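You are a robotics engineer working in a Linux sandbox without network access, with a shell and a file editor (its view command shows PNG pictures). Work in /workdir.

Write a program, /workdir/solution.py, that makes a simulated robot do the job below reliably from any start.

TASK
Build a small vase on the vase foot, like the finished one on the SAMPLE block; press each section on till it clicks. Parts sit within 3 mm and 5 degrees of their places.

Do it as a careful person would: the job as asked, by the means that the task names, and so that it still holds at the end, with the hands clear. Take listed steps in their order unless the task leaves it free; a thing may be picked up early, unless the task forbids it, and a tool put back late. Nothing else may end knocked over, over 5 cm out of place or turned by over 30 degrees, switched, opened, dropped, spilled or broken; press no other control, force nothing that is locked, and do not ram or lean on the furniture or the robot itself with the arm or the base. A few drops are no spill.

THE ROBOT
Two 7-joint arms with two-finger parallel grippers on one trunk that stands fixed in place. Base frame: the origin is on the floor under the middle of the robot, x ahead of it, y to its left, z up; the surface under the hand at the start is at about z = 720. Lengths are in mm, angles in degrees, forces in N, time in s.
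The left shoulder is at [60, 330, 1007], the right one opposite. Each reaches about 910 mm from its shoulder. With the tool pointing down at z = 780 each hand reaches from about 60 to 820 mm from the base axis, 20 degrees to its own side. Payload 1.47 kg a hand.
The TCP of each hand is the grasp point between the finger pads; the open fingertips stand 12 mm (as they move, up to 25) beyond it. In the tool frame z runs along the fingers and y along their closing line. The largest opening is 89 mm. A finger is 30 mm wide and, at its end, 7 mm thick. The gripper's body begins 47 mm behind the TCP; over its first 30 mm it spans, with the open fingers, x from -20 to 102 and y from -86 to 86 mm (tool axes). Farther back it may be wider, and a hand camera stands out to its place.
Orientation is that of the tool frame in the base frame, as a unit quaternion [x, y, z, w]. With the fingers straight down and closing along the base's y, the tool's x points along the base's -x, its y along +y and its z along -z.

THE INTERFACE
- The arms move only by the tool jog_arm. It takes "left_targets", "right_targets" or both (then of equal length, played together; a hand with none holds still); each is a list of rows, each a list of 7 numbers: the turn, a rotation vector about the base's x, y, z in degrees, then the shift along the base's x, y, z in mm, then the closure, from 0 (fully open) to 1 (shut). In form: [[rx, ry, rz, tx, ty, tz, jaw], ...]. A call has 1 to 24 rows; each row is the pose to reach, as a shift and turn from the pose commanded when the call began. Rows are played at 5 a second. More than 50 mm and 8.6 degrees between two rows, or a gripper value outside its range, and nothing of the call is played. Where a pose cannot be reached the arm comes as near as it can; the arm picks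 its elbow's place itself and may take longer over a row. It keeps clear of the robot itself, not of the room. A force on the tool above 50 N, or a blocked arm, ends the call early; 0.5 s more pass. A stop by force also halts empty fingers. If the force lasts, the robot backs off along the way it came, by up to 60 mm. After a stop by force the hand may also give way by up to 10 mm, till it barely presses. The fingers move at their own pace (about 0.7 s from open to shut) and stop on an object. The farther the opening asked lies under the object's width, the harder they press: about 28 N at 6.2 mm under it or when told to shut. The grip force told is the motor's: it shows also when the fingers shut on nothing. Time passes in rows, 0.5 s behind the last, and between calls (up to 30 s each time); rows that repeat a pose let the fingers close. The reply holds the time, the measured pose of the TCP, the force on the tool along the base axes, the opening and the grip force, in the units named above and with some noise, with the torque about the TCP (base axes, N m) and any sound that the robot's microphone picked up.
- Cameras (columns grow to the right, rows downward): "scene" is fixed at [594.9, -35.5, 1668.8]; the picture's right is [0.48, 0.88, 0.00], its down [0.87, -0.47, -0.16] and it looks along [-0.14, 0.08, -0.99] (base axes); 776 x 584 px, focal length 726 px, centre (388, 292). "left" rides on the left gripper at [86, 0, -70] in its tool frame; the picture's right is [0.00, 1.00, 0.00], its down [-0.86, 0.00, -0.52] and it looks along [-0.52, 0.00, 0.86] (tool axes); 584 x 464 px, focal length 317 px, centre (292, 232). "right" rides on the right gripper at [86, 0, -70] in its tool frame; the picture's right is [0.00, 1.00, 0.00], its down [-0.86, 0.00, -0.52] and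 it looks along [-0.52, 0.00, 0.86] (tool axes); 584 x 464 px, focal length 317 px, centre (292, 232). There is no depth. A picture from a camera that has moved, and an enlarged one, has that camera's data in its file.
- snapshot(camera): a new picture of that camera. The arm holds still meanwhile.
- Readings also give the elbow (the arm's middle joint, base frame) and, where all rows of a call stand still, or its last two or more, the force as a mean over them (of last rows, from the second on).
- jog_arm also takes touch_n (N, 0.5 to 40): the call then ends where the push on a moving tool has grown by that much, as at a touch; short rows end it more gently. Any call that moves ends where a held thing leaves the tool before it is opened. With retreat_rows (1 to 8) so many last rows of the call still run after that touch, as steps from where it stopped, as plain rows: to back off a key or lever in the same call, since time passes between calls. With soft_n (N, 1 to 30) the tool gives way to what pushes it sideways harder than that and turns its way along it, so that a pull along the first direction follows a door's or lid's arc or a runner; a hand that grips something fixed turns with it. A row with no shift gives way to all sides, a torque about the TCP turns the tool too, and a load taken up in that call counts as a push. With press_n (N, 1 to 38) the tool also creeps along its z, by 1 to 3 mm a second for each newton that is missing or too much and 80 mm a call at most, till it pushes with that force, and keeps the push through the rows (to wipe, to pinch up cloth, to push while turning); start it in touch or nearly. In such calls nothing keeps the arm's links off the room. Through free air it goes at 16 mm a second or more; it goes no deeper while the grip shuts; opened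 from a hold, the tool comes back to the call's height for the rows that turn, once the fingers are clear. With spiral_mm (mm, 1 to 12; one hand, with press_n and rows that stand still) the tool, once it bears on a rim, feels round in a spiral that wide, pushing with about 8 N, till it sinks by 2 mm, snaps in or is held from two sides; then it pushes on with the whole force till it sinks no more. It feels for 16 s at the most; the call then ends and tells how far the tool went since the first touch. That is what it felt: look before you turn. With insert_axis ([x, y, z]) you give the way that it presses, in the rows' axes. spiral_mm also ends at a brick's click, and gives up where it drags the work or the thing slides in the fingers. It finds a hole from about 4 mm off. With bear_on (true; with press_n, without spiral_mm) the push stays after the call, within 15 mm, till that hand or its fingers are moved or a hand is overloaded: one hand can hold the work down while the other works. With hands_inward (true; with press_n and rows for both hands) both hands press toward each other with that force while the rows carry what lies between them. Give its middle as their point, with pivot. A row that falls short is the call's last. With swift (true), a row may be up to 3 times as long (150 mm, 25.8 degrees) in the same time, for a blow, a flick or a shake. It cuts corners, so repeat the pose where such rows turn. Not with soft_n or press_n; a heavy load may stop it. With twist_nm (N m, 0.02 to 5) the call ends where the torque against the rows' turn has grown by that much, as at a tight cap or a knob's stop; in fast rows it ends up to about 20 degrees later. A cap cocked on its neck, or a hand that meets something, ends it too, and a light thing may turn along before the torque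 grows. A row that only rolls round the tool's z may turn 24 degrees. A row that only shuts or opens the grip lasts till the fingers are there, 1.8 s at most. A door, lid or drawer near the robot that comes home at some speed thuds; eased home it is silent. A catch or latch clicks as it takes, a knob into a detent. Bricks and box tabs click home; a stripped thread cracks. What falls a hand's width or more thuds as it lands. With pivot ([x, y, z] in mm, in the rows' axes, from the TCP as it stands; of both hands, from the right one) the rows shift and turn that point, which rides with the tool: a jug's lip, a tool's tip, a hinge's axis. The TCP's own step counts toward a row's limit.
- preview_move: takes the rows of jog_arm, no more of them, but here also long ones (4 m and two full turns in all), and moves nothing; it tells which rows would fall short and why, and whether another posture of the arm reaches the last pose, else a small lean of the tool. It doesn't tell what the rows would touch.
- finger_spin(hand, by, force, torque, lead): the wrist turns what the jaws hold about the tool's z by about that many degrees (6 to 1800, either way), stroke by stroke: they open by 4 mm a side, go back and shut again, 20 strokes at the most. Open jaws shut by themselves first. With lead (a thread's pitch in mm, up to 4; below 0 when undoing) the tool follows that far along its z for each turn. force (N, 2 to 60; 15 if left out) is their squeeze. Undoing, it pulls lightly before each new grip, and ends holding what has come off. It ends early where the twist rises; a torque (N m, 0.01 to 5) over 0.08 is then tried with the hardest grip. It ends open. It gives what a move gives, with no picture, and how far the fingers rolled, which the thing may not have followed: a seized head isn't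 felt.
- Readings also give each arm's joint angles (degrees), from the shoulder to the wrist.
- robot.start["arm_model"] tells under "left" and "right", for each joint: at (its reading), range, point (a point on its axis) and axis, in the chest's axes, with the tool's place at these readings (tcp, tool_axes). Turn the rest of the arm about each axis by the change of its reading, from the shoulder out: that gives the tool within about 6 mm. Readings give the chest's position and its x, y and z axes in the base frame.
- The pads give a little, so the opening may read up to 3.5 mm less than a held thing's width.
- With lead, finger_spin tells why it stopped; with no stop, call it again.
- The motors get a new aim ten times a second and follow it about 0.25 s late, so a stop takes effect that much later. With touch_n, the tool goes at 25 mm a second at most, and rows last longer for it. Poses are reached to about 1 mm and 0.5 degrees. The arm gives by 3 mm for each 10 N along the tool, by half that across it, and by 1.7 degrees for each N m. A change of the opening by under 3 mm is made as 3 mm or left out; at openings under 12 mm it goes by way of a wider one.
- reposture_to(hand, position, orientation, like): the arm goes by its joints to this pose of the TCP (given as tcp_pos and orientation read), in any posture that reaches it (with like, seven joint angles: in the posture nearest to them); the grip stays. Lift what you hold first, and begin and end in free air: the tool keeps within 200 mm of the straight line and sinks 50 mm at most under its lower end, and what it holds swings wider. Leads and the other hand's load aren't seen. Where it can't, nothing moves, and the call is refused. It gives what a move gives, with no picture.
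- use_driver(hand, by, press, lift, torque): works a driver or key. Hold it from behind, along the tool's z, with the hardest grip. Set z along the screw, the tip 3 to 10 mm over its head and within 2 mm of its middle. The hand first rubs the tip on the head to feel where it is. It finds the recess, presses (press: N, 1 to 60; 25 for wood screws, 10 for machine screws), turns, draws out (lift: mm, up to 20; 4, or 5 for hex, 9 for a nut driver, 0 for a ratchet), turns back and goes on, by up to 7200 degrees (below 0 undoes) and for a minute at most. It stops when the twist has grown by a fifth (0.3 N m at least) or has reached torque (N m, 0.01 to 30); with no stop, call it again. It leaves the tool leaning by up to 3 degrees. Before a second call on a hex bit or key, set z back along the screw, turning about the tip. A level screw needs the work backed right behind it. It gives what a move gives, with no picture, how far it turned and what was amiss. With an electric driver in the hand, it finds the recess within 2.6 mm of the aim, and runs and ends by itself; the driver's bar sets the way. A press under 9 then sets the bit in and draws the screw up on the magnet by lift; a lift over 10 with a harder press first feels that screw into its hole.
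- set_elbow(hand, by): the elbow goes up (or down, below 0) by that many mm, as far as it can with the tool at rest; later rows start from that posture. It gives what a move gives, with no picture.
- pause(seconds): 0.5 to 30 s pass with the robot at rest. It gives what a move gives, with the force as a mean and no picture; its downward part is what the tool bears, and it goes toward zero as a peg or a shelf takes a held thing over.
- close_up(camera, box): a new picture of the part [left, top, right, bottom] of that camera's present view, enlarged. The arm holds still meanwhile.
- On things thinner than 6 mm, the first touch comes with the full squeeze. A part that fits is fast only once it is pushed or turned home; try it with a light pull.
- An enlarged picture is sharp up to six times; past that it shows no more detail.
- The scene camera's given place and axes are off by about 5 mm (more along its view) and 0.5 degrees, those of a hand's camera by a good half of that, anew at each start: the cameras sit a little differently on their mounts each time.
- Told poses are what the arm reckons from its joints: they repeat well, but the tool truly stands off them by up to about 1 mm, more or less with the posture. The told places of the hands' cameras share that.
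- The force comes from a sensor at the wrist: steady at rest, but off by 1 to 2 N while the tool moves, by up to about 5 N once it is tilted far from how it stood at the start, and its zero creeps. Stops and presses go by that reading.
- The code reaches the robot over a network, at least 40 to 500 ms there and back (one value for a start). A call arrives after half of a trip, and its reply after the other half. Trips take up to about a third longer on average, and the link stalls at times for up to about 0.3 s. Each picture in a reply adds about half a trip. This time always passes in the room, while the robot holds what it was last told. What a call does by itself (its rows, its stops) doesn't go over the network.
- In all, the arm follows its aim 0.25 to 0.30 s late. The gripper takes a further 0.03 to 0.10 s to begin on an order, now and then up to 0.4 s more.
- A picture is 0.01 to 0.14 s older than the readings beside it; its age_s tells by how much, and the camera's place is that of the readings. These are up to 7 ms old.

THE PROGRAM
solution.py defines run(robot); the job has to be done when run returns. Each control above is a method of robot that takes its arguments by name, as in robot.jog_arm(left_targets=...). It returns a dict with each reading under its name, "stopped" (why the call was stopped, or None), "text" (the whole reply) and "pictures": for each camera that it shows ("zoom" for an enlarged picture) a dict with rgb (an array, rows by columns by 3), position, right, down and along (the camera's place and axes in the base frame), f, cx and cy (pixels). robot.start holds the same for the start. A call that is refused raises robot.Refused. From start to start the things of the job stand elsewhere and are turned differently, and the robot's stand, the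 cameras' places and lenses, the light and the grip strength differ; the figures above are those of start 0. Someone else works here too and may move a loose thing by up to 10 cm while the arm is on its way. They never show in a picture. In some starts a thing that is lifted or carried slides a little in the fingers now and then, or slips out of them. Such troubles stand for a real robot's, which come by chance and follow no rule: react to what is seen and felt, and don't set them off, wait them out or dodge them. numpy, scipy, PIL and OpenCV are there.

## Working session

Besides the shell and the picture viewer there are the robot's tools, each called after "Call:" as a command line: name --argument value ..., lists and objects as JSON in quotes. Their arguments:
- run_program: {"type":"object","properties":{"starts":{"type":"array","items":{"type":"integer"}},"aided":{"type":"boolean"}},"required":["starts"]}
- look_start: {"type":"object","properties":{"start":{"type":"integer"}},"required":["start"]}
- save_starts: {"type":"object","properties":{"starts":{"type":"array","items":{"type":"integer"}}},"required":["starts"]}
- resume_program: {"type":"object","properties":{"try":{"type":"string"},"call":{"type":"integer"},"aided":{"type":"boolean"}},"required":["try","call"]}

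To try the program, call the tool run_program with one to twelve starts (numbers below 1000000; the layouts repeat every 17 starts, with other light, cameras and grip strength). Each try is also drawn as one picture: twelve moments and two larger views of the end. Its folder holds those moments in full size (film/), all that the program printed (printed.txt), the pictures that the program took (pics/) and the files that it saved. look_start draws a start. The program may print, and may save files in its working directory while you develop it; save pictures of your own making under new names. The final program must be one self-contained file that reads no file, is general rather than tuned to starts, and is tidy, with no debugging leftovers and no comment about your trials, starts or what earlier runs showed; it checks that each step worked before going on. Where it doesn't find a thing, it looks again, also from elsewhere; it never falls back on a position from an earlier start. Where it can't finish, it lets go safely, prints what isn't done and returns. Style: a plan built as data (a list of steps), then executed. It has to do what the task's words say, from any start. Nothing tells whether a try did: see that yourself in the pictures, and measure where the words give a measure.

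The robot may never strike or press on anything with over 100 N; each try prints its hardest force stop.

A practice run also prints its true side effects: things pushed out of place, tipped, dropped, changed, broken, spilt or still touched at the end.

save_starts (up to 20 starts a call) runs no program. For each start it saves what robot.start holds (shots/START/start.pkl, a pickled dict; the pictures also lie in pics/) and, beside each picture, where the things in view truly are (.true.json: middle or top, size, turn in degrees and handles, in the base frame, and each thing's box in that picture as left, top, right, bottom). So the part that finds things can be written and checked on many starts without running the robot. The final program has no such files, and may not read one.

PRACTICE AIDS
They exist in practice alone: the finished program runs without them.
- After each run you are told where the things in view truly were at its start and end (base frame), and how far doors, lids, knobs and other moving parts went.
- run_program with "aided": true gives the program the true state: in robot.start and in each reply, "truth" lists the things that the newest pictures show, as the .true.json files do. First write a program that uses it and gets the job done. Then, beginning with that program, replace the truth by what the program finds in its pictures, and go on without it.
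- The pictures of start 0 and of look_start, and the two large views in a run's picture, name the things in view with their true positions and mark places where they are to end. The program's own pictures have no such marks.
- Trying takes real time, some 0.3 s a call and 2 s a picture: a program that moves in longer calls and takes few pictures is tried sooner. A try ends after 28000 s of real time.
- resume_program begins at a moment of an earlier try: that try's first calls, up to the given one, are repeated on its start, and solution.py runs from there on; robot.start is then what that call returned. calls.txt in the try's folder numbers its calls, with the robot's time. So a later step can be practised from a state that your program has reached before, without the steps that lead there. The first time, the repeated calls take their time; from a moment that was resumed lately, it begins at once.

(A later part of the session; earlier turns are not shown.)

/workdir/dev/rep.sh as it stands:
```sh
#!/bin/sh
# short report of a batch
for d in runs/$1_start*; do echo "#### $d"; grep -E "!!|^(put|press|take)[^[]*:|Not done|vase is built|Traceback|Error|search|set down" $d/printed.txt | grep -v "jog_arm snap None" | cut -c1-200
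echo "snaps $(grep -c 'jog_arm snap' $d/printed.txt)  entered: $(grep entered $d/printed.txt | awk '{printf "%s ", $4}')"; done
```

```bash
cd /workdir; dev/rep.sh 020; ls runs/020_start34 | head -80; cat dev/lib.py dev/lay.py
```

```text
#### runs/020_start34
put on the lower belly cup: the lower belly cup is not where it seemed to be
    !! c240 jog_arm None stopped in row 7 (left hand): the held thing left the tool; the commanded pose is now the measured one
put on the neck bead: the left hand stopped short: stopped in row 7 (left hand): the held thing left the tool; the commanded pose is now the measured one
[453s c259] search right [ 621.91  -67.98 1080.     25.     25.  ] {'fluted mouth': (([531.,  88., 734.]), (0.0)), 'throat tube': (([534.,   8., 731.]), (89.0))} True
[479s c267] search left [ 621.91   67.98 1080.    -25.     25.  ] {'fluted mouth': (([531.,  88., 734.]), (0.0)), 'throat tube': (([534.,   7., 731.]), (89.0))} True
[498s c274] search right [ 356.98  -33.02 1080.     45.     25.  ] {'fluted mouth': (([531.,  88., 734.]), (0.0)), 'throat tube': (([532.,   8., 731.]), (89.0))} True
[516s c280] search left [ 356.98   33.02 1080.    -45.     25.  ] {'fluted mouth': (([531.,  88., 734.]), (0.0)), 'throat tube': (([534.,   7., 731.]), (89.0))} True
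[533s c288] search right [ 478.4  -293.39 1080.      5.     25.  ] {'fluted mouth': (([531.,  88., 734.]), (0.0)), 'throat tube': (([533.,   6., 731.]), (89.0))} True
[557s c294] search left [ 478.4   293.39 1080.     -5.     25.  ] {'fluted mouth': (([531.,  88., 734.]), (0.0)), 'throat tube': (([534.,   7., 731.]), (89.0))} True
[573s c301] search right [ 670.58 -437.66 1080.    -10.     25.  ] {'fluted mouth': (([531.,  88., 734.]), (0.0)), 'throat tube': (([534.,   7., 731.]), (89.0))} True
[593s c307] search left [ 670.58  437.66 1080.     10.     25.  ] {'fluted mouth': (([531.,  88., 734.]), (0.0)), 'throat tube': (([534.,   9., 731.]), (89.0))} True
[604s c314] search right [ 404.04 -570.9  1080.    -35.     25.  ] {'fluted mouth': (([531.,  88., 734.]), (0.0)), 'throat tube': (([534.,   9., 731.]), (89.0))} True
[621s c318] search left [ 404.04  570.9  1080.     35.     25.  ] {'fluted mouth': (([531.,  88., 734.]), (0.0)), 'throat tube': (([534.,   9., 731.]), (89.0))} True
put on the neck bead: the neck bead is nowhere to be seen
[652s c334] search right [ 621.91  -67.98 1080.     25.     25.  ] {'fluted mouth': (([531.,  88., 734.]), (0.0)), 'throat tube': (([534.,   8., 731.]), (89.0))} True
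[678s c342] search left [ 621.91   67.98 1080.    -25.     25.  ] {'fluted mouth': (([531.,  88., 734.]), (0.0)), 'throat tube': (([534.,   7., 731.]), (89.0))} True
[700s c350] search right [ 356.98  -33.02 1080.     45.     25.  ] {'fluted mouth': (([531.,  88., 734.]), (0.0)), 'throat tube': (([532.,   8., 731.]), (89.0))} True
[720s c358] search left [ 356.98   33.02 1080.    -45.     25.  ] {'fluted mouth': (([531.,  88., 734.]), (0.0)), 'throat tube': (([534.,   7., 731.]), (89.0))} True
[738s c367] search right [ 478.4  -293.39 1080.      5.     25.  ] {'fluted mouth': (([531.,  88., 734.]), (0.0)), 'throat tube': (([534.,   5., 731.]), (89.0))} True
[761s c373] search left [ 478.4   293.39 1080.     -5.     25.  ] {'fluted mouth': (([531.,  88., 734.]), (0.0)), 'throat tube': (([535.,   8., 731.]), (89.0))} True
[776s c380] search right [ 670.58 -437.66 1080.    -10.     25.  ] {'fluted mouth': (([531.,  88., 734.]), (0.0)), 'throat tube': (([535.,   8., 731.]), (89.0))} True
[793s c386] search left [ 670.58  437.66 1080.     10.     25.  ] {'fluted mouth': (([531.,  88., 734.]), (0.0)), 'throat tube': (([535.,   8., 731.]), (89.0)), 'neck bead': (([539.,   9., 732.]), (10
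put on the neck bead: no hand can get a grip on the neck bead
put on the neck bead: no hand can get a grip on the neck bead
put on the neck bead: no hand can get a grip on the neck bead
put on the neck bead: no hand can get a grip on the neck bead
put on the neck bead: no hand can get a grip on the neck bead
put on the neck bead: no hand can get a grip on the neck bead
Not done: put on the neck bead; press home the neck bead; put on the throat tube; press home the throat tube; put on the fluted mouth; press home the fluted mouth
snaps 5  entered: 6.57 7.1 6.17 4.94 4.58 
#### runs/020_start35
    !! c215 jog_arm None stopped in row 7 (right hand): the held thing left the tool; the commanded pose is now the measured one
put on the neck collar: the right hand stopped short: stopped in row 7 (right hand): the held thing left the tool; the commanded pose is now the measured one
[362s c234] search left [ 356.98   33.02 1080.    -45.     25.  ] {'fluted mouth': (([440., 567., 734.]), (0.0)), 'neck bead': (([367., 492., 733.]), (0.0)), 'throat tube': (([244.,  44., 731.]), (89.
[381s c246] search right [ 356.98  -33.02 1080.     45.     25.  ] {'fluted mouth': (([440., 567., 734.]), (0.0)), 'neck bead': (([367., 492., 733.]), (0.0)), 'throat tube': (([244.,  43., 731.]), (89
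[419s c256] search left [ 621.91   67.98 1080.    -25.     25.  ] {'fluted mouth': (([954., 329., 736.]), (62.0)), 'neck bead': (([367., 492., 733.]), (0.0)), 'throat tube': (([245.,  43., 731.]), (89
[457s c263] search right [ 621.91  -67.98 1080.     25.     25.  ] {'fluted mouth': (([871.,  82., 736.]), (62.0)), 'neck bead': (([367., 492., 733.]), (0.0)), 'throat tube': (([245.,  43., 731.]), (8
put on the neck collar: the neck collar is not where it seemed to be
[500s c280] search left [ 356.98   33.02 1080.    -45.     25.  ] {'fluted mouth': (([440., 567., 734.]), (0.0)), 'neck bead': (([367., 492., 733.]), (0.0)), 'throat tube': (([244.,  44., 731.]), (89.
[518s c291] search right [ 356.98  -33.02 1080.     45.     25.  ] {'fluted mouth': (([440., 567., 734.]), (0.0)), 'neck bead': (([367., 492., 733.]), (0.0)), 'throat tube': (([244.,  42., 731.]), (89
[554s c300] search left [ 621.91   67.98 1080.    -25.     25.  ] {'fluted mouth': (([955., 330., 736.]), (62.0)), 'neck bead': (([367., 492., 733.]), (0.0)), 'throat tube': (([245.,  43., 731.]), (89
[589s c308] search right [ 621.91  -67.98 1080.     25.     25.  ] {'fluted mouth': (([872.,  81., 736.]), (62.0)), 'neck bead': (([367., 492., 733.]), (0.0)), 'throat tube': (([245.,  43., 731.]), (8
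[610s c314] search left [ 478.4   293.39 1080.     -5.     25.  ] {'fluted mouth': (([440., 563., 734.]), (0.0)), 'neck bead': (([367., 490., 733.]), (0.0)), 'throat tube': (([245.,  43., 731.]), (89.
[620s c320] search right [ 478.4  -293.39 1080.      5.     25.  ] {'fluted mouth': (([440., 563., 734.]), (0.0)), 'neck bead': (([367., 490., 733.]), (0.0)), 'throat tube': (([245.,  43., 731.]), (89
[649s c330] set down 4.07 [514.74 149.21 749.45 -21.68  -5.  ]
put on the throat tube: the throat tube is not where it seemed to be
[810s c425] set down 3.55 [300.53 132.96 746.75   2.57   0.  ]
    !! c502 jog_arm None stopped in row 3 (left hand): the held thing left the tool; the commanded pose is now the measured one
The vase is built; every section clicked.
snaps 8  entered: 6.3 6.22 6.19 5.55 6.47 5.68 7.14 6.56 
#### runs/020_start36
    !! c349 jog_arm None stopped in row 5 (left hand): the held thing left the tool; the commanded pose is now the measured one
The vase is built; every section clicked.
snaps 8  entered: 6.89 6.49 6.53 5.71 5.74 6.3 6.79 0.6 1.3 7.04 
#### runs/020_start37
    !! c239 jog_arm snap, pop None
[485s c289] set down 8.24 [338.07 523.91 748.85 126.4    0.  ]
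put on the throat tube: the left hand has no clear way
[498s c290] set down 8.24 [338.07 523.91 748.85 126.4    0.  ]
put on the throat tube: the left hand has no clear way
[511s c291] set down 8.24 [338.07 523.91 748.85 126.4    0.  ]
    !! c292 jog_arm None stopped in row 22 (left hand): the held thing left the tool; the commanded pose is now the measured one
put on the throat tube: the left hand stopped short: stopped in row 22 (left hand): the held thing left the tool; the commanded pose is now the measured one
[549s c310] set down 7.73 [327.97 562.29 749.22 132.33   0.  ]
put on the fluted mouth: the fluted mouth is not where it seemed to be
    !! c391 jog_arm None stopped in row 5 (left hand): the held thing left the tool; the commanded pose is now the measured one
The vase is built; every section clicked.
snaps 9  entered: 7.0 6.49 6.16 5.7 6.17 6.34 7.35 7.4 
#### runs/020_start38
[506s c273] set down 3.49 [ 527.64 -100.4   746.59  -48.85    0.  ]
[553s c293] set down 3.49 [495.38 -61.44 749.16 -44.19   0.  ]
put on the throat tube: the throat tube did not come to rest on the vase
[612s c321] set down 2.63 [523.42 -53.3  747.56  30.87  -3.  ]
press home the fluted mouth: the fluted mouth did not click
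press home the fluted mouth: the fluted mouth did not click
The vase is built; every section clicked.
snaps 8  entered: 6.2 6.74 5.79 6.33 4.51 4.77 7.59 0.62 0.62 7.36 6.45 
#### runs/020_start39
put on the neck cone: the fingers did not close on the neck cone
put on the neck cone: the neck cone is not where it seemed to be
put on the neck collar: the vase is not where it seemed to be
[468s c290] set down 3.12 [602.21 182.78 766.95  44.68  13.  ]
put on the fluted mouth: the vase is not where it seemed to be
[702s c424] set down 0.97 [518.29  81.64 755.92 -13.46   1.  ]
put on the fluted mouth: the fluted mouth did not come to rest on the vase
[802s c482] set down 1.69 [517.88  81.97 755.66  46.53   7.  ]
put on the fluted mouth: the vase is not where it seemed to be
[886s c527] set down 1.46 [517.97  81.62 754.95  46.53   6.  ]
    !! c582 jog_arm None stopped in row 3 (left hand): the held thing left the tool; the commanded pose is now the measured one
The vase is built; every section clicked.
snaps 8  entered: 6.12 6.24 6.89 7.33 -0.42 -0.42 -0.4 -0.4 -0.32 -0.22 -0.64 -0.64 -0.53 -0.53 0.44 0.54 6.94 6.02 6.21 1.11 2.01 1.5 1.61 1.98 2.38 8.58 2.46 2.66 1.44 2.65 2.81 2.82 3.11 4.21 
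#### runs/020_start40
put on the lower belly cup: the vase is not where it seemed to be
[102s c57] set down 0.62 [536.91 -15.44 766.68 -20.94   0.  ]
put on the neck bead: the vase is not where it seemed to be
[478s c263] set down 2.88 [585.93 -19.64 766.46  11.22  13.  ]
put on the throat tube: no hand can get a grip on the throat tube
put on the throat tube: no hand can get a grip on the throat tube
put on the throat tube: no hand can get a grip on the throat tube
put on the throat tube: no hand can get a grip on the throat tube
put on the throat tube: no hand can get a grip on the throat tube
put on the throat tube: no hand can get a grip on the throat tube
put on the throat tube: no hand can get a grip on the throat tube
put on the throat tube: no hand can get a grip on the throat tube
Not done: put on the throat tube; press home the throat tube; put on the fluted mouth; press home the fluted mouth
snaps 6  entered: 7.26 5.86 5.96 5.91 5.75 6.4 
#### runs/020_start41
[504s c278] set down 3.34 [557.09  70.62 749.35  23.66   0.  ]
put on the throat tube: the right hand has no clear way
[514s c279] set down 3.34 [557.09  70.62 749.35  23.66   0.  ]
put on the throat tube: the right hand has no clear way
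[524s c280] set down 3.34 [557.09  70.62 749.35  23.66   0.  ]
put on the throat tube: the right hand has no clear way
[536s c281] set down 3.34 [557.09  70.62 749.35  23.66   0.  ]
put on the throat tube: the right hand has no clear way
[547s c282] set down 3.34 [557.09  70.62 749.35  23.66   0.  ]
put on the throat tube: the right hand has no clear way
[559s c283] set down 3.34 [557.09  70.62 749.35  23.66   0.  ]
put on the throat tube: the right hand has no clear way
[571s c284] set down 3.34 [557.09  70.62 749.35  23.66   0.  ]
The vase is built; every section clicked.
snaps 8  entered: 6.85 6.49 6.3 5.94 6.2 6.59 6.7 7.2 
calls.txt
film
film.png
fit001.jpg
fit002.jpg
fit003.jpg
fit004.jpg
fit005.jpg
fit006.jpg
fit007.jpg
fit008.jpg
fit009.jpg
fit010.jpg
fit011.jpg
fit012.jpg
fit013.jpg
fit014.jpg
fit015.jpg
fit016.jpg
fit017.jpg
fit018.jpg
fit019.jpg
fit020.jpg
fit021.jpg
fit022.jpg
fit023.jpg
fit024.jpg
fit025.jpg
fit026.jpg
fit027.jpg
fit028.jpg
fit029.jpg
fit030.jpg
fit031.jpg
fit032.jpg
fit033.jpg
fit034.jpg
fit035.jpg
fit036.jpg
fit037.jpg
fit038.jpg
fit039.jpg
fit040.jpg
fit041.jpg
fit042.jpg
load011.pkl
load013.pkl
load017.pkl
load019.pkl
load023.pkl
load025.pkl
load029.pkl
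load031.pkl
load035.pkl
load037.pkl
pics
printed.txt
solution.py
import sys,pickle,time,glob,json
from PIL import Image
for f in sorted(glob.glob('src/*.py')): exec(compile(open(f).read(),f,'exec'))
np.set_printoptions(precision=2,suppress=True,linewidth=170)
S={s.name:s for s in SECTIONS}
def plainview(p,focus): return View(p,np.array(p['position'],float),np.stack([p['right'],p['down'],p['along']],1),np.array(focus,float))
def overlay(view,parts,size=400):
    im=view.rgb.astype(np.uint8).copy(); allp=[]
    for part in parts:
        uv=view.project(view.edges_of(part,1.0)[0]); allp.append(uv)
    uv=np.concatenate(allp); c=(uv.min(0)+uv.max(0))/2; h=(uv.max(0)-uv.min(0)).max()*.62; k=size/2/h
    im=cv2.warpAffine(im,np.array([[k,0,size/2-k*c[0]],[0,k,size/2-k*c[1]]]),(size,size),flags=cv2.INTER_CUBIC)
    for u in (uv-c)*k+size/2: cv2.circle(im,tuple(int(x) for x in np.round(u*16)),14,(255,0,0),-1,cv2.LINE_AA,4)
    return im
def sheet(ims,f,k=4):
    ims=list(ims)
    while len(ims)%k: ims.append(ims[0]*0)
    Image.fromarray(np.vstack([np.hstack(ims[i:i+k]) for i in range(0,len(ims),k)])).save(f)
exec(open('dev/lib.py').read())
def log(*a,**k): pass
D=pickle.load(open('data/survey.pkl','rb'))
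import os
def bench_of(s):
    sc,out,T=D[s]
    b=Bench.__new__(Bench); b.errors=[(np.zeros(3),np.zeros(3))]; b.built=1
    b.loose={sh:resting(sh,np.array(T[sh.name]['centre']),sh.rests[0]) for sh in SECTIONS[1:]}
    f=f'data/tube{s}.pkl'
    if not os.path.exists(f):
        c=np.array(T['throat tube']['centre']); p=Patch(c,36,700); p.view=plainview(out['throat tube'],c)
        pickle.dump(direction_of(p.fit(THROAT,THROAT.rests[1])[1]),open(f,'wb'))
    b.loose[THROAT]=resting(THROAT,np.array(T['throat tube']['centre']),THROAT.rests[1],pickle.load(open(f,'rb')))
    b.stack=Part(vase(1),np.array([*T['vase foot']['centre'][:2],720.]))
    v=plainview(sc,[500,0,720]); b.sample=find_sample(v)
    if 'small sample vase' in T: b.sample=Part(b.sample.shape,np.array([*T['small sample vase']['centre'][:2],748.]))
    free=np.ones(MAP_CELLS,bool); free[map_cells(find_clutter(v))]=False
    b.clutter=ndimage.distance_transform_edt(free)*MAP_CELL
    b.places=[p.middle for p in b.loose.values()]
    return b
def advance(b):
    del b.loose[SECTIONS[b.built]]; b.built+=1; b.stack=Part(vase(b.built),b.stack.base)
```

View /workdir/runs/020_start34/film.png

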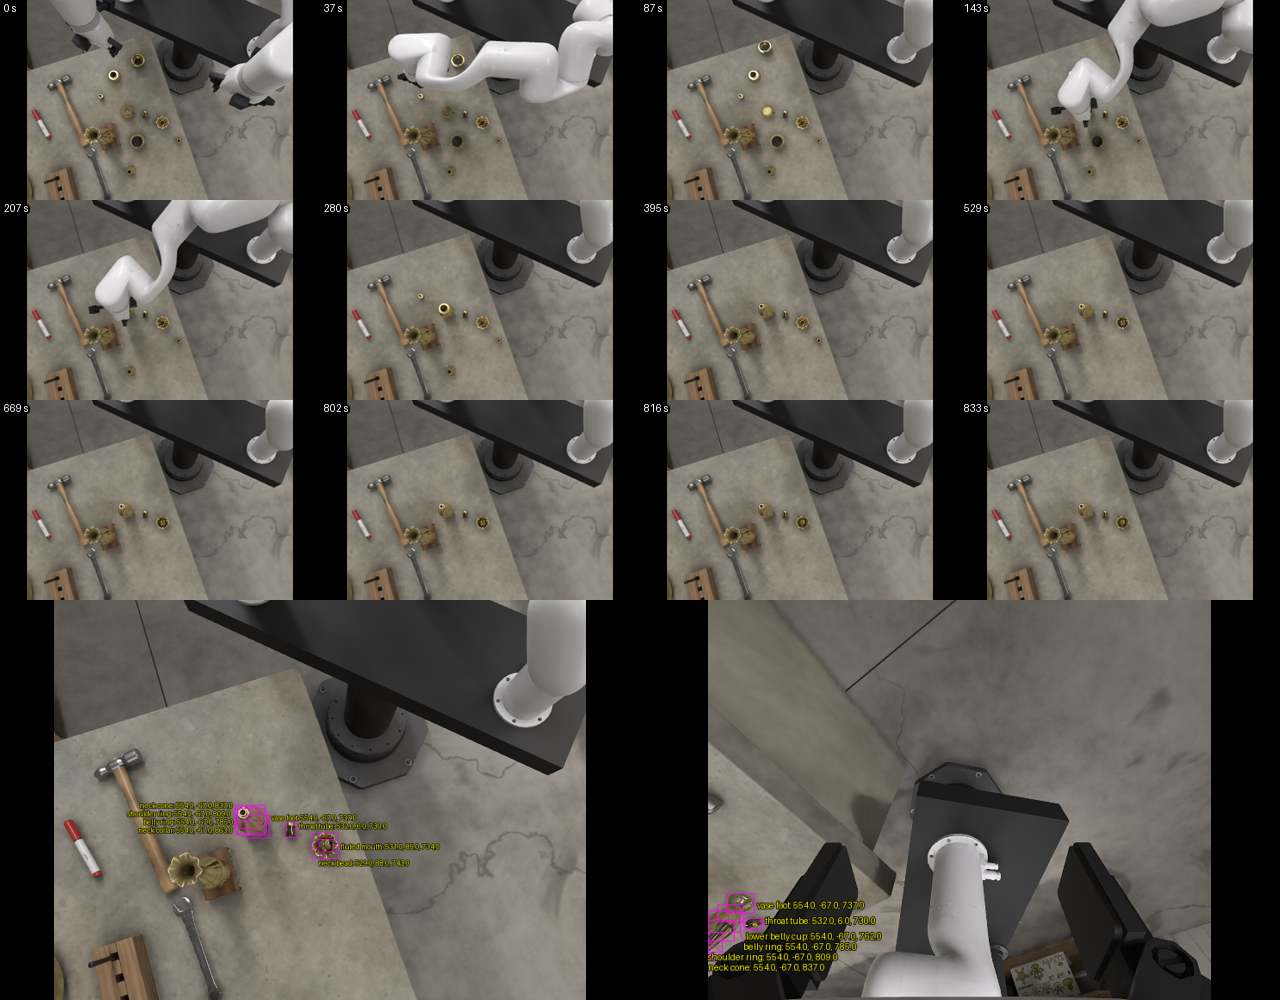

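```bash
cd /workdir; ls runs/020_start34/pics | sed -n '1,400p' | grep png | tr '\n' ' ' | cut -c1-4000; echo; grep -n "" runs/020_start34/printed.txt | sed -n '/neck bead 0/,/c259/p' | cut -c1-260
```

```text
000_left.png 000_right.png 000_scene.png 007_scene.png 008_zoom.png 009_zoom.png 010_zoom.png 011_zoom.png 012_zoom.png 013_zoom.png 014_zoom.png 015_zoom.png 016_zoom.png 022_zoom.png 025_zoom.png 027_zoom.png 030_zoom.png 032_zoom.png 035_zoom.png 037_zoom.png 042_scene.png 043_zoom.png 044_zoom.png 045_zoom.png 046_zoom.png 047_zoom.png 048_zoom.png 049_zoom.png 050_zoom.png 051_zoom.png 055_zoom.png 059_scene.png 060_zoom.png 061_zoom.png 062_zoom.png 063_zoom.png 064_zoom.png 065_zoom.png 066_zoom.png 067_zoom.png 068_zoom.png 072_zoom.png 074_zoom.png 082_zoom.png 083_zoom.png 085_zoom.png 086_zoom.png 103_scene.png 104_zoom.png 105_zoom.png 106_zoom.png 107_zoom.png 108_zoom.png 109_zoom.png 110_zoom.png 111_zoom.png 115_zoom.png 117_zoom.png 124_zoom.png 125_zoom.png 127_zoom.png 128_zoom.png 146_scene.png 147_zoom.png 148_zoom.png 149_zoom.png 150_zoom.png 151_zoom.png 152_zoom.png 153_zoom.png 157_zoom.png 159_zoom.png 166_zoom.png 167_zoom.png 169_zoom.png 170_zoom.png 185_scene.png 186_zoom.png 187_zoom.png 188_zoom.png 189_zoom.png 190_zoom.png 191_zoom.png 193_zoom.png 195_zoom.png 202_zoom.png 203_zoom.png 205_zoom.png 206_zoom.png 222_scene.png 223_zoom.png 224_zoom.png 225_zoom.png 226_zoom.png 227_zoom.png 230_zoom.png 232_zoom.png 239_zoom.png 240_zoom.png 242_zoom.png 243_zoom.png 257_scene.png 258_zoom.png 259_zoom.png 260_zoom.png 261_zoom.png 263_zoom.png 265_zoom.png 276_scene.png 277_zoom.png 278_zoom.png 279_zoom.png 282_zoom.png 287_right.png 288_zoom.png 289_zoom.png 290_zoom.png 291_zoom.png 297_left.png 298_zoom.png 299_zoom.png 300_zoom.png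 305_right.png 306_zoom.png 307_zoom.png 308_zoom.png 311_left.png 312_zoom.png 313_zoom.png 314_zoom.png 318_right.png 319_zoom.png 320_zoom.png 321_zoom.png 322_zoom.png 323_zoom.png 327_left.png 328_zoom.png 329_zoom.png 330_zoom.png 333_right.png 334_zoom.png 335_zoom.png 336_zoom.png 337_zoom.png 341_left.png 342_zoom.png 343_zoom.png 344_zoom.png 347_right.png 348_zoom.png 349_zoom.png 350_zoom.png 351_zoom.png 355_left.png 356_zoom.png 358_scene.png 359_zoom.png 360_zoom.png 361_zoom.png 364_zoom.png 368_right.png 369_zoom.png 370_zoom.png 371_zoom.png 372_zoom.png 378_left.png 379_zoom.png 380_zoom.png 381_zoom.png 386_right.png 387_zoom.png 388_zoom.png 389_zoom.png 395_left.png 396_zoom.png 397_zoom.png 398_zoom.png 402_right.png 403_zoom.png 404_zoom.png 405_zoom.png 406_zoom.png 407_zoom.png 411_left.png 412_zoom.png 413_zoom.png 414_zoom.png 417_right.png 418_zoom.png 419_zoom.png 420_zoom.png 421_zoom.png 424_left.png 425_zoom.png 426_zoom.png 427_zoom.png 430_scene.png 431_zoom.png 432_zoom.png 

196:[388s c224] ===== put on the neck bead 0
197:[395s c228]    stack 0.91
198:[395s c231]    found fluted mouth 1.65 0.0
199:[395s c231]    found neck bead 1.36 0.0
200:[395s c231]    found throat tube 1.07 89.44
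201:[395s c231] survey {'fluted mouth': (([531.,  88., 734.]), (0.0)), 'neck bead': (([566., 180., 733.]), (0.0)), 'throat tube': (([533.,   8., 731.]), (89.0))} [555.55 -65.   720.  ]
202:[395s c231] choose 1.68 ('left', ([566.31, 179.65, 763.17, -16.54,   0.  ])) inf None
203:[403s c233] sight neck bead [568.28 177.45 719.82] [ 1.97 -2.2  -0.18] 0.59 [0.24] #39
204:[405s c235] sight neck bead [568.37 177.61 720.28] [0.06 0.16 0.28] 0.56 [] #40
205:[405s c235] both [568.37 177.61 746.03] [0.01 0.1  0.01] [0. 0. 1.] 0.55 0.56
206:[408s c237] down [ 0.23 -0.21 -0.05] [ 0.3 -0.5 -0.2] None
207:[410s c238] grip 13.2 13.6 [ 0.33 -0.11  0.55] [ 0.7 -0.3  1.3] 28.0
208:[412s c239] yaw -38.56 [555.74 -65.31 931.02 -38.56   0.2 ]
209:    !! c240 jog_arm None stopped in row 7 (left hand): the held thing left the tool; the commanded pose is now the measured one
210:put on the neck bead: the left hand stopped short: stopped in row 7 (left hand): the held thing left the tool; the commanded pose is now the measured one
211:[414s c240] ===== put on the neck bead 1
212:[414s c240] recover 0.0 [532.2  53.1 842.9] [531.88  53.62 799.19]
213:[424s c246]    stack 0.92
214:[424s c248]    found throat tube 1.07 89.44
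215:[424s c248] survey {'fluted mouth': (([531.,  88., 734.]), (0.0)), 'throat tube': (([533.,   8., 731.]), (89.0))} [555.57 -65.02 720.  ]
216:[440s c251] sight neck bead [558.8  -67.   866.56] [ 3.24 -1.97 -0.89] 0.18 [] #41
217:[453s c256]    stack 0.88
218:[453s c259]    found throat tube 1.01 89.44
```

```bash
cd /workdir; python3 -c "
from PIL import Image
import numpy as np
fs=['277','278','279','289','290','291','298','299','300','306','307','308']
ims=[np.array(Image.open(f'runs/020_start34/pics/{f}_zoom.png').convert('RGB').resize((400,310))) for f in fs]
Image.fromarray(np.vstack([np.hstack(ims[i:i+4]) for i in range(0,12,4)])).save('v/a.png')"
```

```text
(no output)
```

View /workdir/v/a.png

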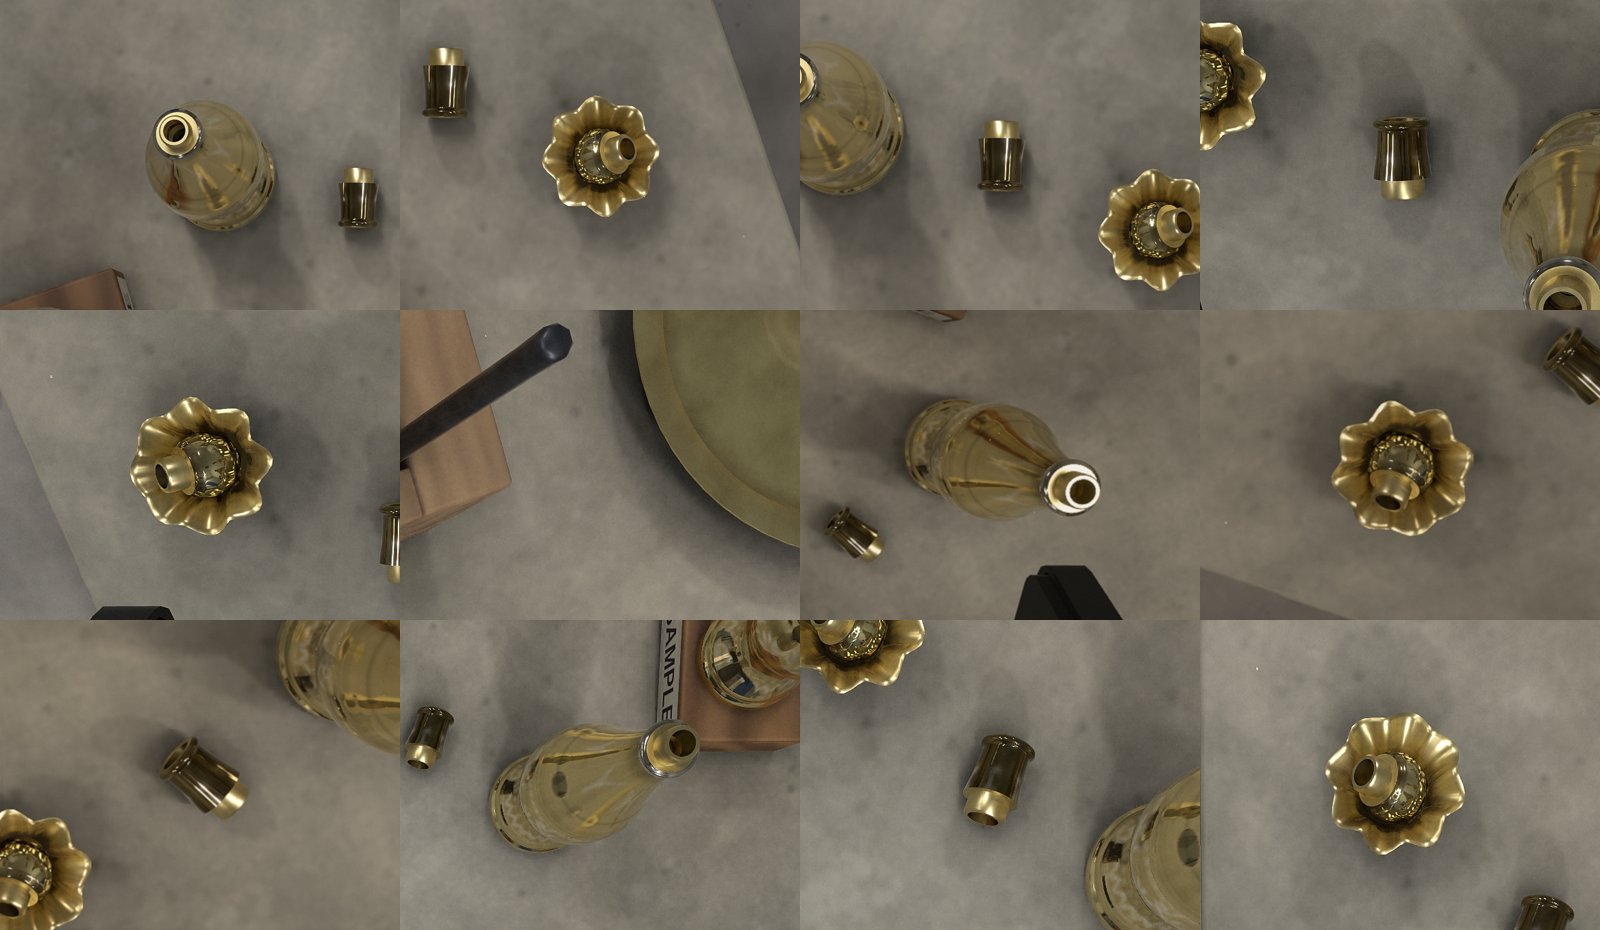

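```bash
cd /workdir; grep -n "" runs/020_start35/printed.txt | sed -n '/neck collar 0/,/press home the neck collar/p' | cut -c1-250 | grep -v "found \(fluted\|neck bead\|throat\)" | cut -c1-330
```

```text
161:[305s c197] ===== put on the neck collar 0
162:[310s c200]    stack 0.92
165:[310s c205]    found neck collar 1.07 0.0
167:[310s c205] survey {'fluted mouth': (([440., 567., 734.]), (0.0)), 'neck bead': (([367., 492., 733.]), (0.0)), 'neck collar': (([450., 239., 733.]), (0.0)), 'throat tube': (([243.,  43., 731.]), (89.0))} [412.61  36.01 720.  ]
168:[310s c205] choose 5.04 ('right', ([452.57, 239.11, 765.76,  10.53,  12.  ])) inf None
169:[324s c208] sight neck collar [449.42 237.78 720.16] [-0.99 -0.93  0.16] 0.54 [0.39 0.26] #39
170:[326s c210] sight neck collar [449.45 237.97 720.37] [0.02 0.22 0.37] 0.56 [] #40
171:[326s c210] both [449.38 237.96 745.79] [-0.02  0.1   0.  ] [0. 0. 1.] 0.51 0.56
172:[329s c212] down [-0.05  0.24 -0.1 ] [1.  0.1 0.1] None
173:[330s c213] grip 13.6 14.48 [-0.05  0.24  0.  ] [ 1.1  0.3 -0.1] 27.7
174:[332s c214] yaw 46.07 [414.17  37.55 915.36  46.07  11.73]
175:    !! c215 jog_arm None stopped in row 7 (right hand): the held thing left the tool; the commanded pose is now the measured one
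176:put on the neck collar: the right hand stopped short: stopped in row 7 (right hand): the held thing left the tool; the commanded pose is now the measured one
177:[334s c215] ===== put on the neck collar 1
178:[334s c215] recover 0.0 [371.1 138.5 847.4] [363.27 130.19 803.03]
179:[346s c222]    stack 0.92
183:[346s c227] survey {'fluted mouth': (([440., 567., 734.]), (0.0)), 'neck bead': (([367., 492., 733.]), (0.0)), 'throat tube': (([243.,  43., 731.]), (89.0))} [412.6   35.98 720.  ]
184:[360s c230] sight neck collar [414.54  35.51 847.14] [ 1.94 -0.47 -2.61] 0.19 [] #41
185:[362s c233]    stack 1.06
187:[362s c234] search left [ 356.98   33.02 1080.    -45.     25.  ] {'fluted mouth': (([440., 567., 734.]), (0.0)), 'neck bead': (([367., 492., 733.]), (0.0)), 'throat tube': (([244.,  44., 731.]), (89.0))} True
188:[381s c240]    stack 1.09
190:[381s c246] search right [ 356.98  -33.02 1080.     45.     25.  ] {'fluted mouth': (([440., 567., 734.]), (0.0)), 'neck bead': (([367., 492., 733.]), (0.0)), 'throat tube': (([244.,  43., 731.]), (89.0))} True
191:[419s c251]    stack 1.04
194:[419s c256] search left [ 621.91   67.98 1080.    -25.     25.  ] {'fluted mouth': (([954., 329., 736.]), (62.0)), 'neck bead': (([367., 492., 733.]), (0.0)), 'throat tube': (([245.,  43., 731.]), (89.0))} True
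195:[457s c260]    stack 0.87
196:[457s c263]    found neck collar 0.9 91.01
198:[457s c263] search right [ 621.91  -67.98 1080.     25.     25.  ] {'fluted mouth': (([871.,  82., 736.]), (62.0)), 'neck bead': (([367., 492., 733.]), (0.0)), 'throat tube': (([245.,  43., 731.]), (89.0)), 'neck collar': (([ 825., -162.,  732.])
199:[457s c263] choose inf None 8.3 ('right', 'ends', ([ 818.99, -158.25,  750.51,  -31.07,   48.  ]))
200:[476s c265] sight neck collar [ 828.71 -134.77  732.1 ] [-3.24 16.38  0.17] 0.06 [0.09 0.09] #42
201:put on the neck collar: the neck collar is not where it seemed to be
202:[476s c265] ===== put on the neck collar 2
203:[482s c268]    stack 0.92
207:[482s c273] survey {'fluted mouth': (([440., 567., 734.]), (0.0)), 'neck bead': (([367., 492., 733.]), (0.0)), 'throat tube': (([242.,  42., 731.]), (89.0))} [412.61  35.97 720.  ]
208:[498s c276] sight neck collar [415.42  33.73 849.11] [ 2.81 -2.24 -0.64] 0.18 [] #43
209:[500s c279]    stack 1.06
211:[500s c280] search left [ 356.98   33.02 1080.    -45.     25.  ] {'fluted mouth': (([440., 567., 734.]), (0.0)), 'neck bead': (([367., 492., 733.]), (0.0)), 'throat tube': (([244.,  44., 731.]), (89.0))} True
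212:[518s c286]    stack 1.08
214:[518s c291] search right [ 356.98  -33.02 1080.     45.     25.  ] {'fluted mouth': (([440., 567., 734.]), (0.0)), 'neck bead': (([367., 492., 733.]), (0.0)), 'throat tube': (([244.,  42., 731.]), (89.0))} True
215:[554s c296]    stack 1.03
218:[554s c300] search left [ 621.91   67.98 1080.    -25.     25.  ] {'fluted mouth': (([955., 330., 736.]), (62.0)), 'neck bead': (([367., 492., 733.]), (0.0)), 'throat tube': (([245.,  43., 731.]), (89.0))} True
219:[589s c306]    stack 0.86
221:[589s c308] search right [ 621.91  -67.98 1080.     25.     25.  ] {'fluted mouth': (([872.,  81., 736.]), (62.0)), 'neck bead': (([367., 492., 733.]), (0.0)), 'throat tube': (([245.,  43., 731.]), (89.0))} True
222:[610s c312]    stack 1.12
225:[610s c314] search left [ 478.4   293.39 1080.     -5.     25.  ] {'fluted mouth': (([440., 563., 734.]), (0.0)), 'neck bead': (([367., 490., 733.]), (0.0)), 'throat tube': (([245.,  43., 731.]), (89.0))} True
226:[620s c318]    stack 0.81
227:[620s c320]    found neck collar 0.99 91.01
228:[620s c320] search right [ 478.4  -293.39 1080.      5.     25.  ] {'fluted mouth': (([440., 563., 734.]), (0.0)), 'neck bead': (([367., 490., 733.]), (0.0)), 'throat tube': (([245.,  43., 731.]), (89.0)), 'neck collar': (([277.,  48., 732.]), (9
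229:[620s c320] choose inf None 10.3 ('left', 'girth', ([ 286.66,   58.61,  749.76, -130.87,  -12.  ]))
230:[639s c324] sight neck collar [286.61  58.75 730.22] [ 0.76  1.08 -1.71] 0.28 [0.27 0.15] #44
231:[640s c326] sight neck collar [286.41  58.94 728.42] [ 0.58  0.83 -3.51] 0.26 [] #45
232:[640s c326] both [268.25  40.51 727.44] [-0.58 -0.33 -0.52] [-0.7  -0.7  -0.13] 0.1 0.15
233:[645s c328] down [0.63 0.14 0.31] [-0.2 -0.6  1. ] stopped in row 13 (left hand): the force on the tool changed by as much as was asked; the commanded pose now lies on the row's line, as far along as the tool got
234:[647s c329] grip 22.8 23.86 [ 0.73 -0.26  1.11] [ 0.2 -0.1  1.1] 28.2
235:[649s c330] set down 4.07 [514.74 149.21 749.45 -21.68  -5.  ]
236:[662s c333] put [-0.24 -0.21 -1.15] [ 0.  -0.4  0.2] stopped in row 17 (left hand): the force on the tool changed by as much as was asked; the commanded pose now lies on the row's line, as far along as the tool got
237:[674s c340]    stack 0.93
240:[674s c345]    found neck collar 0.88 91.01
242:[674s c345] survey {'fluted mouth': (([440., 567., 734.]), (0.0)), 'neck bead': (([367., 492., 733.]), (0.0)), 'throat tube': (([243.,  43., 731.]), (89.0)), 'neck collar': (([526., 145., 732.]), (91.0))} [412.62  35.95 720.  ]
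243:[674s c345] choose 1.61 ('left', ([546.28, 136.74, 747.55, -22.62,  -1.01])) inf None
244:[688s c348] sight neck collar [513.53 149.74 729.52] [-0.69 -0.36 -2.41] 0.27 [0.25 0.2 ] #46
245:[690s c350] sight neck collar [512.13 150.26 727.2 ] [-2.61  0.99 -4.73] 0.28 [] #47
246:[690s c350] both [536.99 140.16 727.96] [-0.   -0.03 -0.01] [ 0.92 -0.38 -0.1 ] 0.39 0.44
247:[696s c353] down [ 0.27 -0.16  0.92] [-0.5  0.4  2.5] None
248:[697s c354] grip 13.6 14.48 [ 0.27 -0.56  1.22] [ 0.  -0.5  2.4] 27.5
249:[699s c355] yaw 65.18 [404.83  18.88 902.19  65.18  94.8 ]
250:[704s c357] load [-0.09  0.   -0.99] [-0.    0.    0.02] 0.08 [(0.59)] 13.6 #48
251:[704s c358] sight neck cone [412.31  35.81 720.36] [-0.31 -0.13  0.36] 0.48 [] #49
252:[706s c360] load [ 0.1  -0.01 -0.18] [-0.  0.  0.] 0.56 [(0.56)] 13.6 #50
253:[706s c361] sight neck cone [412.77  36.46 719.42] [ 0.34  0.49 -0.58] 0.4 [] #51
254:[706s c361] both [412.48  35.84 858.  ] [0.12 0.01 0.04] [0. 0. 1.] 0.48 0.4
255:[708s c362] over [-0.17  0.13 -0.48] [ 0.2 -0.8  0. ] [ 51.1  59.1  26.5  80.9 -71.9 136.2 151.5]
256:[712s c363] entered 6.47 [-0.17  0.53 -8.88] [0.  0.  1.5] True None
257:[712s c363] ===== press home the neck collar 0
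```

View /workdir/runs/020_start35/film.png

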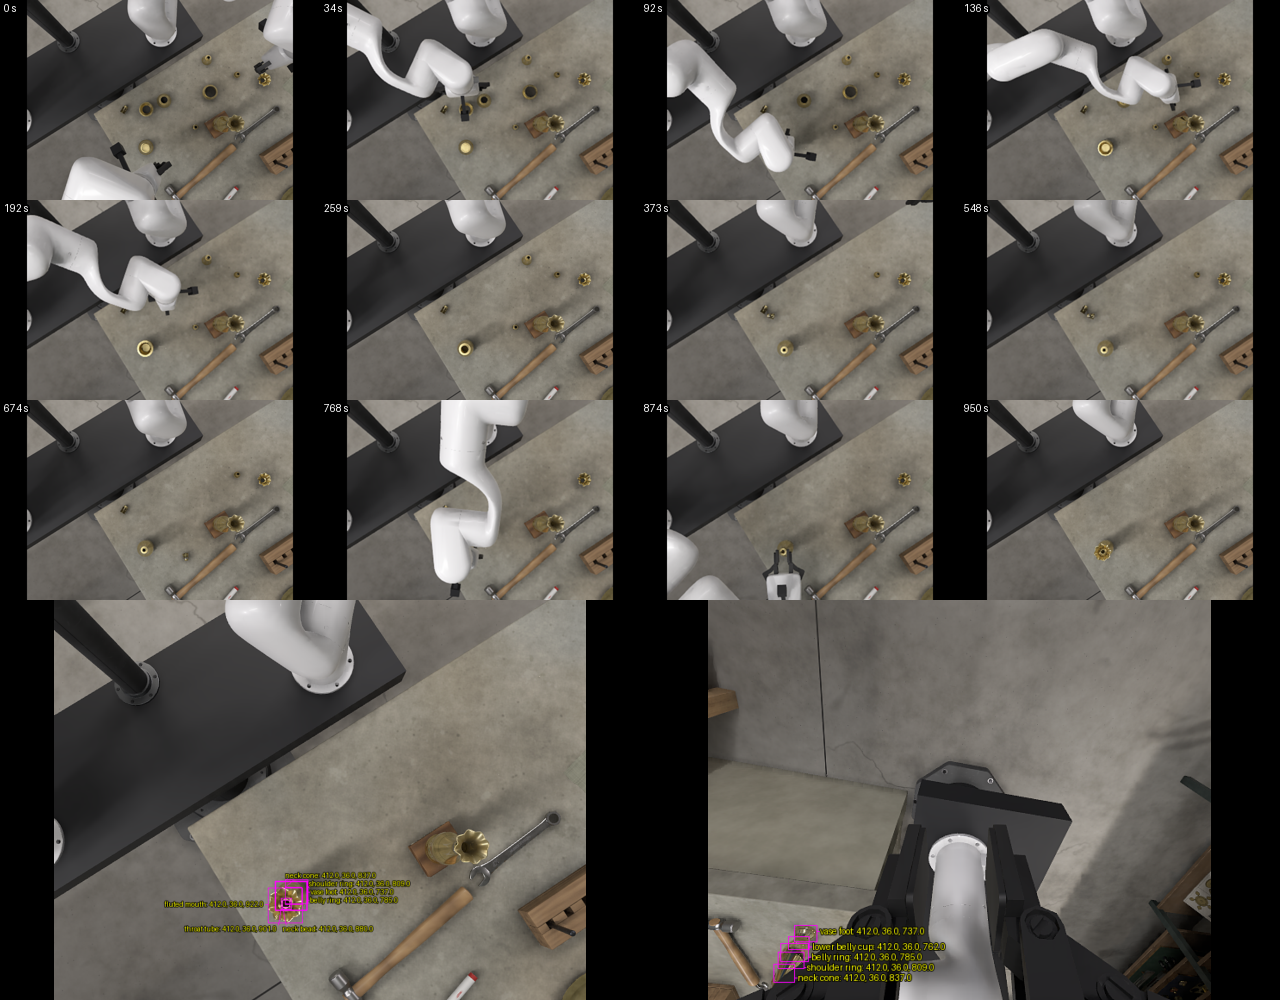

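```bash
cd /workdir; grep -n "" runs/020_start37/printed.txt | grep -B22 -A42 "snap, pop" | cut -c1-220 | grep -v "found "; echo; grep -n "" runs/020_start37/printed.txt | sed -n '/throat tube 0/,/press home the throat/p' | grep -v "found " | cut -c1-220 | head -40
```

```text
173:[357s c219] survey {'fluted mouth': (([299., 388., 734.]), (0.0)), 'neck bead': (([343., 506., 733.]), (0.0)), 'neck collar': (([392., 417., 733.]), (0.0)), 'throat tube': (([419., 273., 731.]), (89.0))} [335.53 202.
174:[357s c219] choose 4.44 ('left', ([391.91, 417.44, 762.98, 104.76,   0.  ])) inf None
175:[370s c221] sight neck collar [391.85 415.5  719.53] [-0.06 -1.94 -0.47] 0.57 [0.45 0.27] #39
176:[371s c223] sight neck collar [392.3  415.65 719.62] [ 0.52 -0.05 -0.38] 0.58 [] #40
177:[371s c223] both [392.36 415.45 744.89] [0.26 0.03 0.03] [0. 0. 1.] 0.28 0.58
178:[375s c225] down [ 0.34 -0.65 -0.03] [-0.2  0.2 -0.1] None
179:[377s c226] grip 14.0 14.48 [ 0.54 -0.65  0.47] [0.  0.1 1.3] 27.9
180:[378s c227] yaw -24.82 [334.83 202.89 913.05 -24.82   0.32]
181:[384s c229] load [0.1  0.02 0.67] [0.01 0.   0.  ] 0.11 [(0.57)] 13.6 #41
182:[384s c230] sight neck cone [335.63 203.16 719.09] [ 0.1   0.59 -0.91] 0.39 [] #42
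183:[386s c232] load [ 0.02  0.04 -0.03] [-0. -0. -0.] 0.57 [(0.57)] 13.6 #43
184:[386s c233] sight neck cone [335.72 202.99 719.44] [-0.15  0.07 -0.56] 0.35 [] #44
185:[386s c233] both [335.78 203.01 857.08] [-0.02 -0.02  0.01] [0. 0. 1.] 0.45 0.33
186:[388s c234] over [-0.08 -0.22 -0.37] [0. 0. 0.] [  7.6 -30.7  16.7 155.3  10.8  54.2  -9.3]
187:[393s c235] entered 6.17 [ 0.02 -0.32 -8.67] [-0.3  0.2  0.6] True None
188:[393s c235] ===== press home the neck collar 0
189:[393s c235]   press [0. 0. 0.] [-0.3  0.2  0.6] None 13.6
190:[394s c236]   press [ 0.3  0.1 -0.1] [-0.7 -0.1  5.8] None 13.6
191:[396s c237]   press [ 1.5 -0.1 -0.4] [-2.7  1.1 13.7] None 13.6
192:[397s c238]   press [ 1.3 -0.5 -0.8] [-2.2  1.8 16.2] None 13.6
193:    !! c239 jog_arm snap, pop None
194:[399s c239]   press [ 1.  -0.7 -1.8] [-2.2  1.8 18.4] snap, pop 13.6
195:    !! c240 jog_arm snap None
196:[401s c240] eased [ 0.2  0.5 -1.9] [ 0.7 -0.6  0. ]
197:[404s c242] ===== put on the neck bead 0
198:[408s c245]    stack 0.91
202:[408s c250] survey {'fluted mouth': (([299., 388., 734.]), (0.0)), 'neck bead': (([343., 506., 733.]), (0.0)), 'throat tube': (([419., 272., 731.]), (89.0))} [335.8  202.36 720.  ]
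203:[408s c250] choose 3.97 ('left', ([343.17, 505.81, 763.17,  31.83,   0.  ])) inf None
204:[419s c252] sight neck bead [343.69 504.58 719.33] [ 0.53 -1.23 -0.67] 0.52 [0.24] #45
205:[421s c254] sight neck bead [343.87 504.82 719.78] [ 0.    0.12 -0.22] 0.54 [] #46
206:[421s c254] both [343.66 504.69 745.2 ] [-0.04  0.05  0.  ] [0. 0. 1.] 0.51 0.54
207:[425s c256] down [ 0.34 -0.09  0.38] [-0.1  0.1  0. ] None
208:[426s c257] grip 13.1 13.6 [ 0.34 -0.09  0.58] [-0.3 -0.1  0.7] 28.0
209:[428s c258] yaw -24.83 [336.   202.22 931.05 -24.83  -0.06]
210:[433s c260] load [0.38 0.4  1.36] [ 0.   -0.02  0.  ] 0.09 [(0.54)] 12.9 #47
211:[433s c261] sight neck collar [335.99 202.84 719.39] [ 0.19  0.48 -0.61] 0.36 [] #48
212:[436s c263] load [ 0.   -0.24  0.03] [-0.    0.01 -0.  ] 0.54 [(0.55)] 12.9 #49
213:[436s c264] sight neck collar [335.85 203.04 719.24] [-0.3   0.38 -0.76] 0.33 [] #50
214:[436s c264] both [335.92 203.07 874.6 ] [-0.04  0.09  0.04] [0. 0. 1.] 0.46 0.4
215:[438s c265] over [ 0.05 -0.22 -0.04] [-0.1 -0.1 -0.2] [ 17.9 -30.7   6.6 152.8   3.7  57.8  -3.1]
216:[443s c266] entered 6.34 [ 0.55 -0.32 -8.84] [-0.3  0.   0.7] True None
217:[443s c266] ===== press home the neck bead 0
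218:[443s c266]   press [0. 0. 0.] [-0.3  0.   0.7] None 12.9
219:[444s c267]   press [ 0.  -0.5 -0.1] [-1.   0.9  6. ] None 12.9
220:[446s c268]   press [ 1.5 -0.6 -0.3] [-2.5  0.4 12.9] None 12.9
221:    !! c269 jog_arm snap None
222:[447s c269]   press [ 0.7 -0.2 -1.3] [-2.4  0.4 14.4] snap 12.9
223:[449s c270] eased [ 0.   0.  -1.7] [ 0.2 -0.1  0.5]
224:[452s c272] ===== put on the throat tube 0
225:[458s c276]    stack 0.91
228:[458s c280] survey {'fluted mouth': (([299., 387., 734.]), (0.0)), 'throat tube': (([420., 272., 731.]), (89.0))} [336.02 202.22 720.  ]
229:[458s c280] choose inf None 12.37 ('left', 'ends', ([419.22, 272.69, 751.12, -45.57, -25.  ]))
230:[475s c283] sight throat tube [430.6  282.46 730.15] [ 0.14 -0.66 -0.43] 0.49 [] #51
231:[476s c285] sight throat tube [430.87 282.48 730.11] [ 0.09  0.22 -0.47] 0.43 [] #52
232:[476s c285] both [408.49 261.05 731.21] [0.06 0.06 0.01] [-0.71 -0.7   0.05] 0.5 0.5
233:[482s c287] down [ 0.13  0.48 -0.08] [-0.2  0.2 -0.1] None
234:[484s c288] grip 30.8 30.65 [ 0.03 -0.02 -0.08] [ 0.1  0.  -0.3] 28.6
235:[485s c289] set down 8.24 [338.07 523.91 748.85 126.4    0.  ]
236:put on the throat tube: the left hand has no clear way

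224:[452s c272] ===== put on the throat tube 0
225:[458s c276]    stack 0.91
228:[458s c280] survey {'fluted mouth': (([299., 387., 734.]), (0.0)), 'throat tube': (([420., 272., 731.]), (89.0))} [336.02 202.22 720.  ]
229:[458s c280] choose inf None 12.37 ('left', 'ends', ([419.22, 272.69, 751.12, -45.57, -25.  ]))
230:[475s c283] sight throat tube [430.6  282.46 730.15] [ 0.14 -0.66 -0.43] 0.49 [] #51
231:[476s c285] sight throat tube [430.87 282.48 730.11] [ 0.09  0.22 -0.47] 0.43 [] #52
232:[476s c285] both [408.49 261.05 731.21] [0.06 0.06 0.01] [-0.71 -0.7   0.05] 0.5 0.5
233:[482s c287] down [ 0.13  0.48 -0.08] [-0.2  0.2 -0.1] None
234:[484s c288] grip 30.8 30.65 [ 0.03 -0.02 -0.08] [ 0.1  0.  -0.3] 28.6
235:[485s c289] set down 8.24 [338.07 523.91 748.85 126.4    0.  ]
236:put on the throat tube: the left hand has no clear way
237:[485s c289] ===== put on the throat tube 1
238:[485s c289] recover 30.8 [418.8 271.8 802. ] [430.15 282.12 781.43]
239:[498s c290] set down 8.24 [338.07 523.91 748.85 126.4    0.  ]
240:put on the throat tube: the left hand has no clear way
241:[498s c290] ===== put on the throat tube 2
242:[498s c290] recover 30.8 [418.6 272.  817.4] [429.95 282.32 796.83]
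243:[511s c291] set down 8.24 [338.07 523.91 748.85 126.4    0.  ]
244:    !! c292 jog_arm None stopped in row 22 (left hand): the held thing left the tool; the commanded pose is now the measured one
245:put on the throat tube: the left hand stopped short: stopped in row 22 (left hand): the held thing left the tool; the commanded pose is now the measured one
246:[518s c292] ===== put on the throat tube 3
247:[518s c292] recover 0.0 [331.8 471.7 796.5] [317.56 482.7  778.2 ]
248:[526s c298]    stack 0.91
251:[526s c302] survey {'fluted mouth': (([299., 387., 734.]), (0.0)), 'throat tube': (([217., 482., 731.]), (89.0))} [336.02 202.19 720.  ]
252:[526s c302] choose inf None 9.09 ('left', 'ends', ([216.7 , 481.4 , 751.12,  59.09, -25.  ]))
253:[539s c304] sight throat tube [205.58 488.47 729.68] [ 1.81 -1.16 -0.9 ] 0.48 [] #53
254:[541s c306] sight throat tube [206.17 489.82 730.4 ] [ 0.16  0.77 -0.18] 0.4 [] #54
255:[541s c306] both [231.69 472.06 730.77] [-0.03  0.03 -0.01] [ 0.85 -0.53  0.05] 0.48 0.45
256:[546s c308] down [0.15 0.41 0.06] [-0.1  0.   0. ] None
257:[547s c309] grip 30.8 30.65 [0.25 0.31 0.16] [-0.3  0.1  0.1] 27.9
258:[549s c310] set down 7.73 [327.97 562.29 749.22 132.33   0.  ]
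259:[560s c313] put [ 0.03  0.11 -1.72] [-0.2 -0.2  0.1] stopped in row 18 (left hand): the force on the tool changed by as much as was asked; the commanded pose now lies on the row's line, as far along as the tool got
260:[566s c318]    stack 0.91
263:[566s c322] survey {'fluted mouth': (([300., 387., 734.]), (0.0)), 'throat tube': (([321., 569., 731.]), (89.0))} [336.03 202.19 720.  ]
264:[566s c322] choose 2.9 ('left', ([338.31, 585.41, 747.22,  43.24,   0.56])) inf None
265:[575s c324] sight throat tube [309.72 558.08 729.39] [ 0.1  -0.35 -1.19] 0.44 [] #55
266:[577s c326] sight throat tube [309.45 558.1  729.39] [-0.57 -0.29 -1.19] 0.38 [] #56
267:[577s c326] both [332.54 578.85 730.55] [-0.05  0.07 -0.  ] [0.74 0.67 0.05] 0.46 0.49
268:[582s c328] down [ 0.1  -0.44 -0.13] [-0.2  0.  -0.2] None
269:[583s c329] grip 15.6 16.3 [ 0.1  -0.44 -0.13] [-0.2  0.  -0.3] 27.9
```

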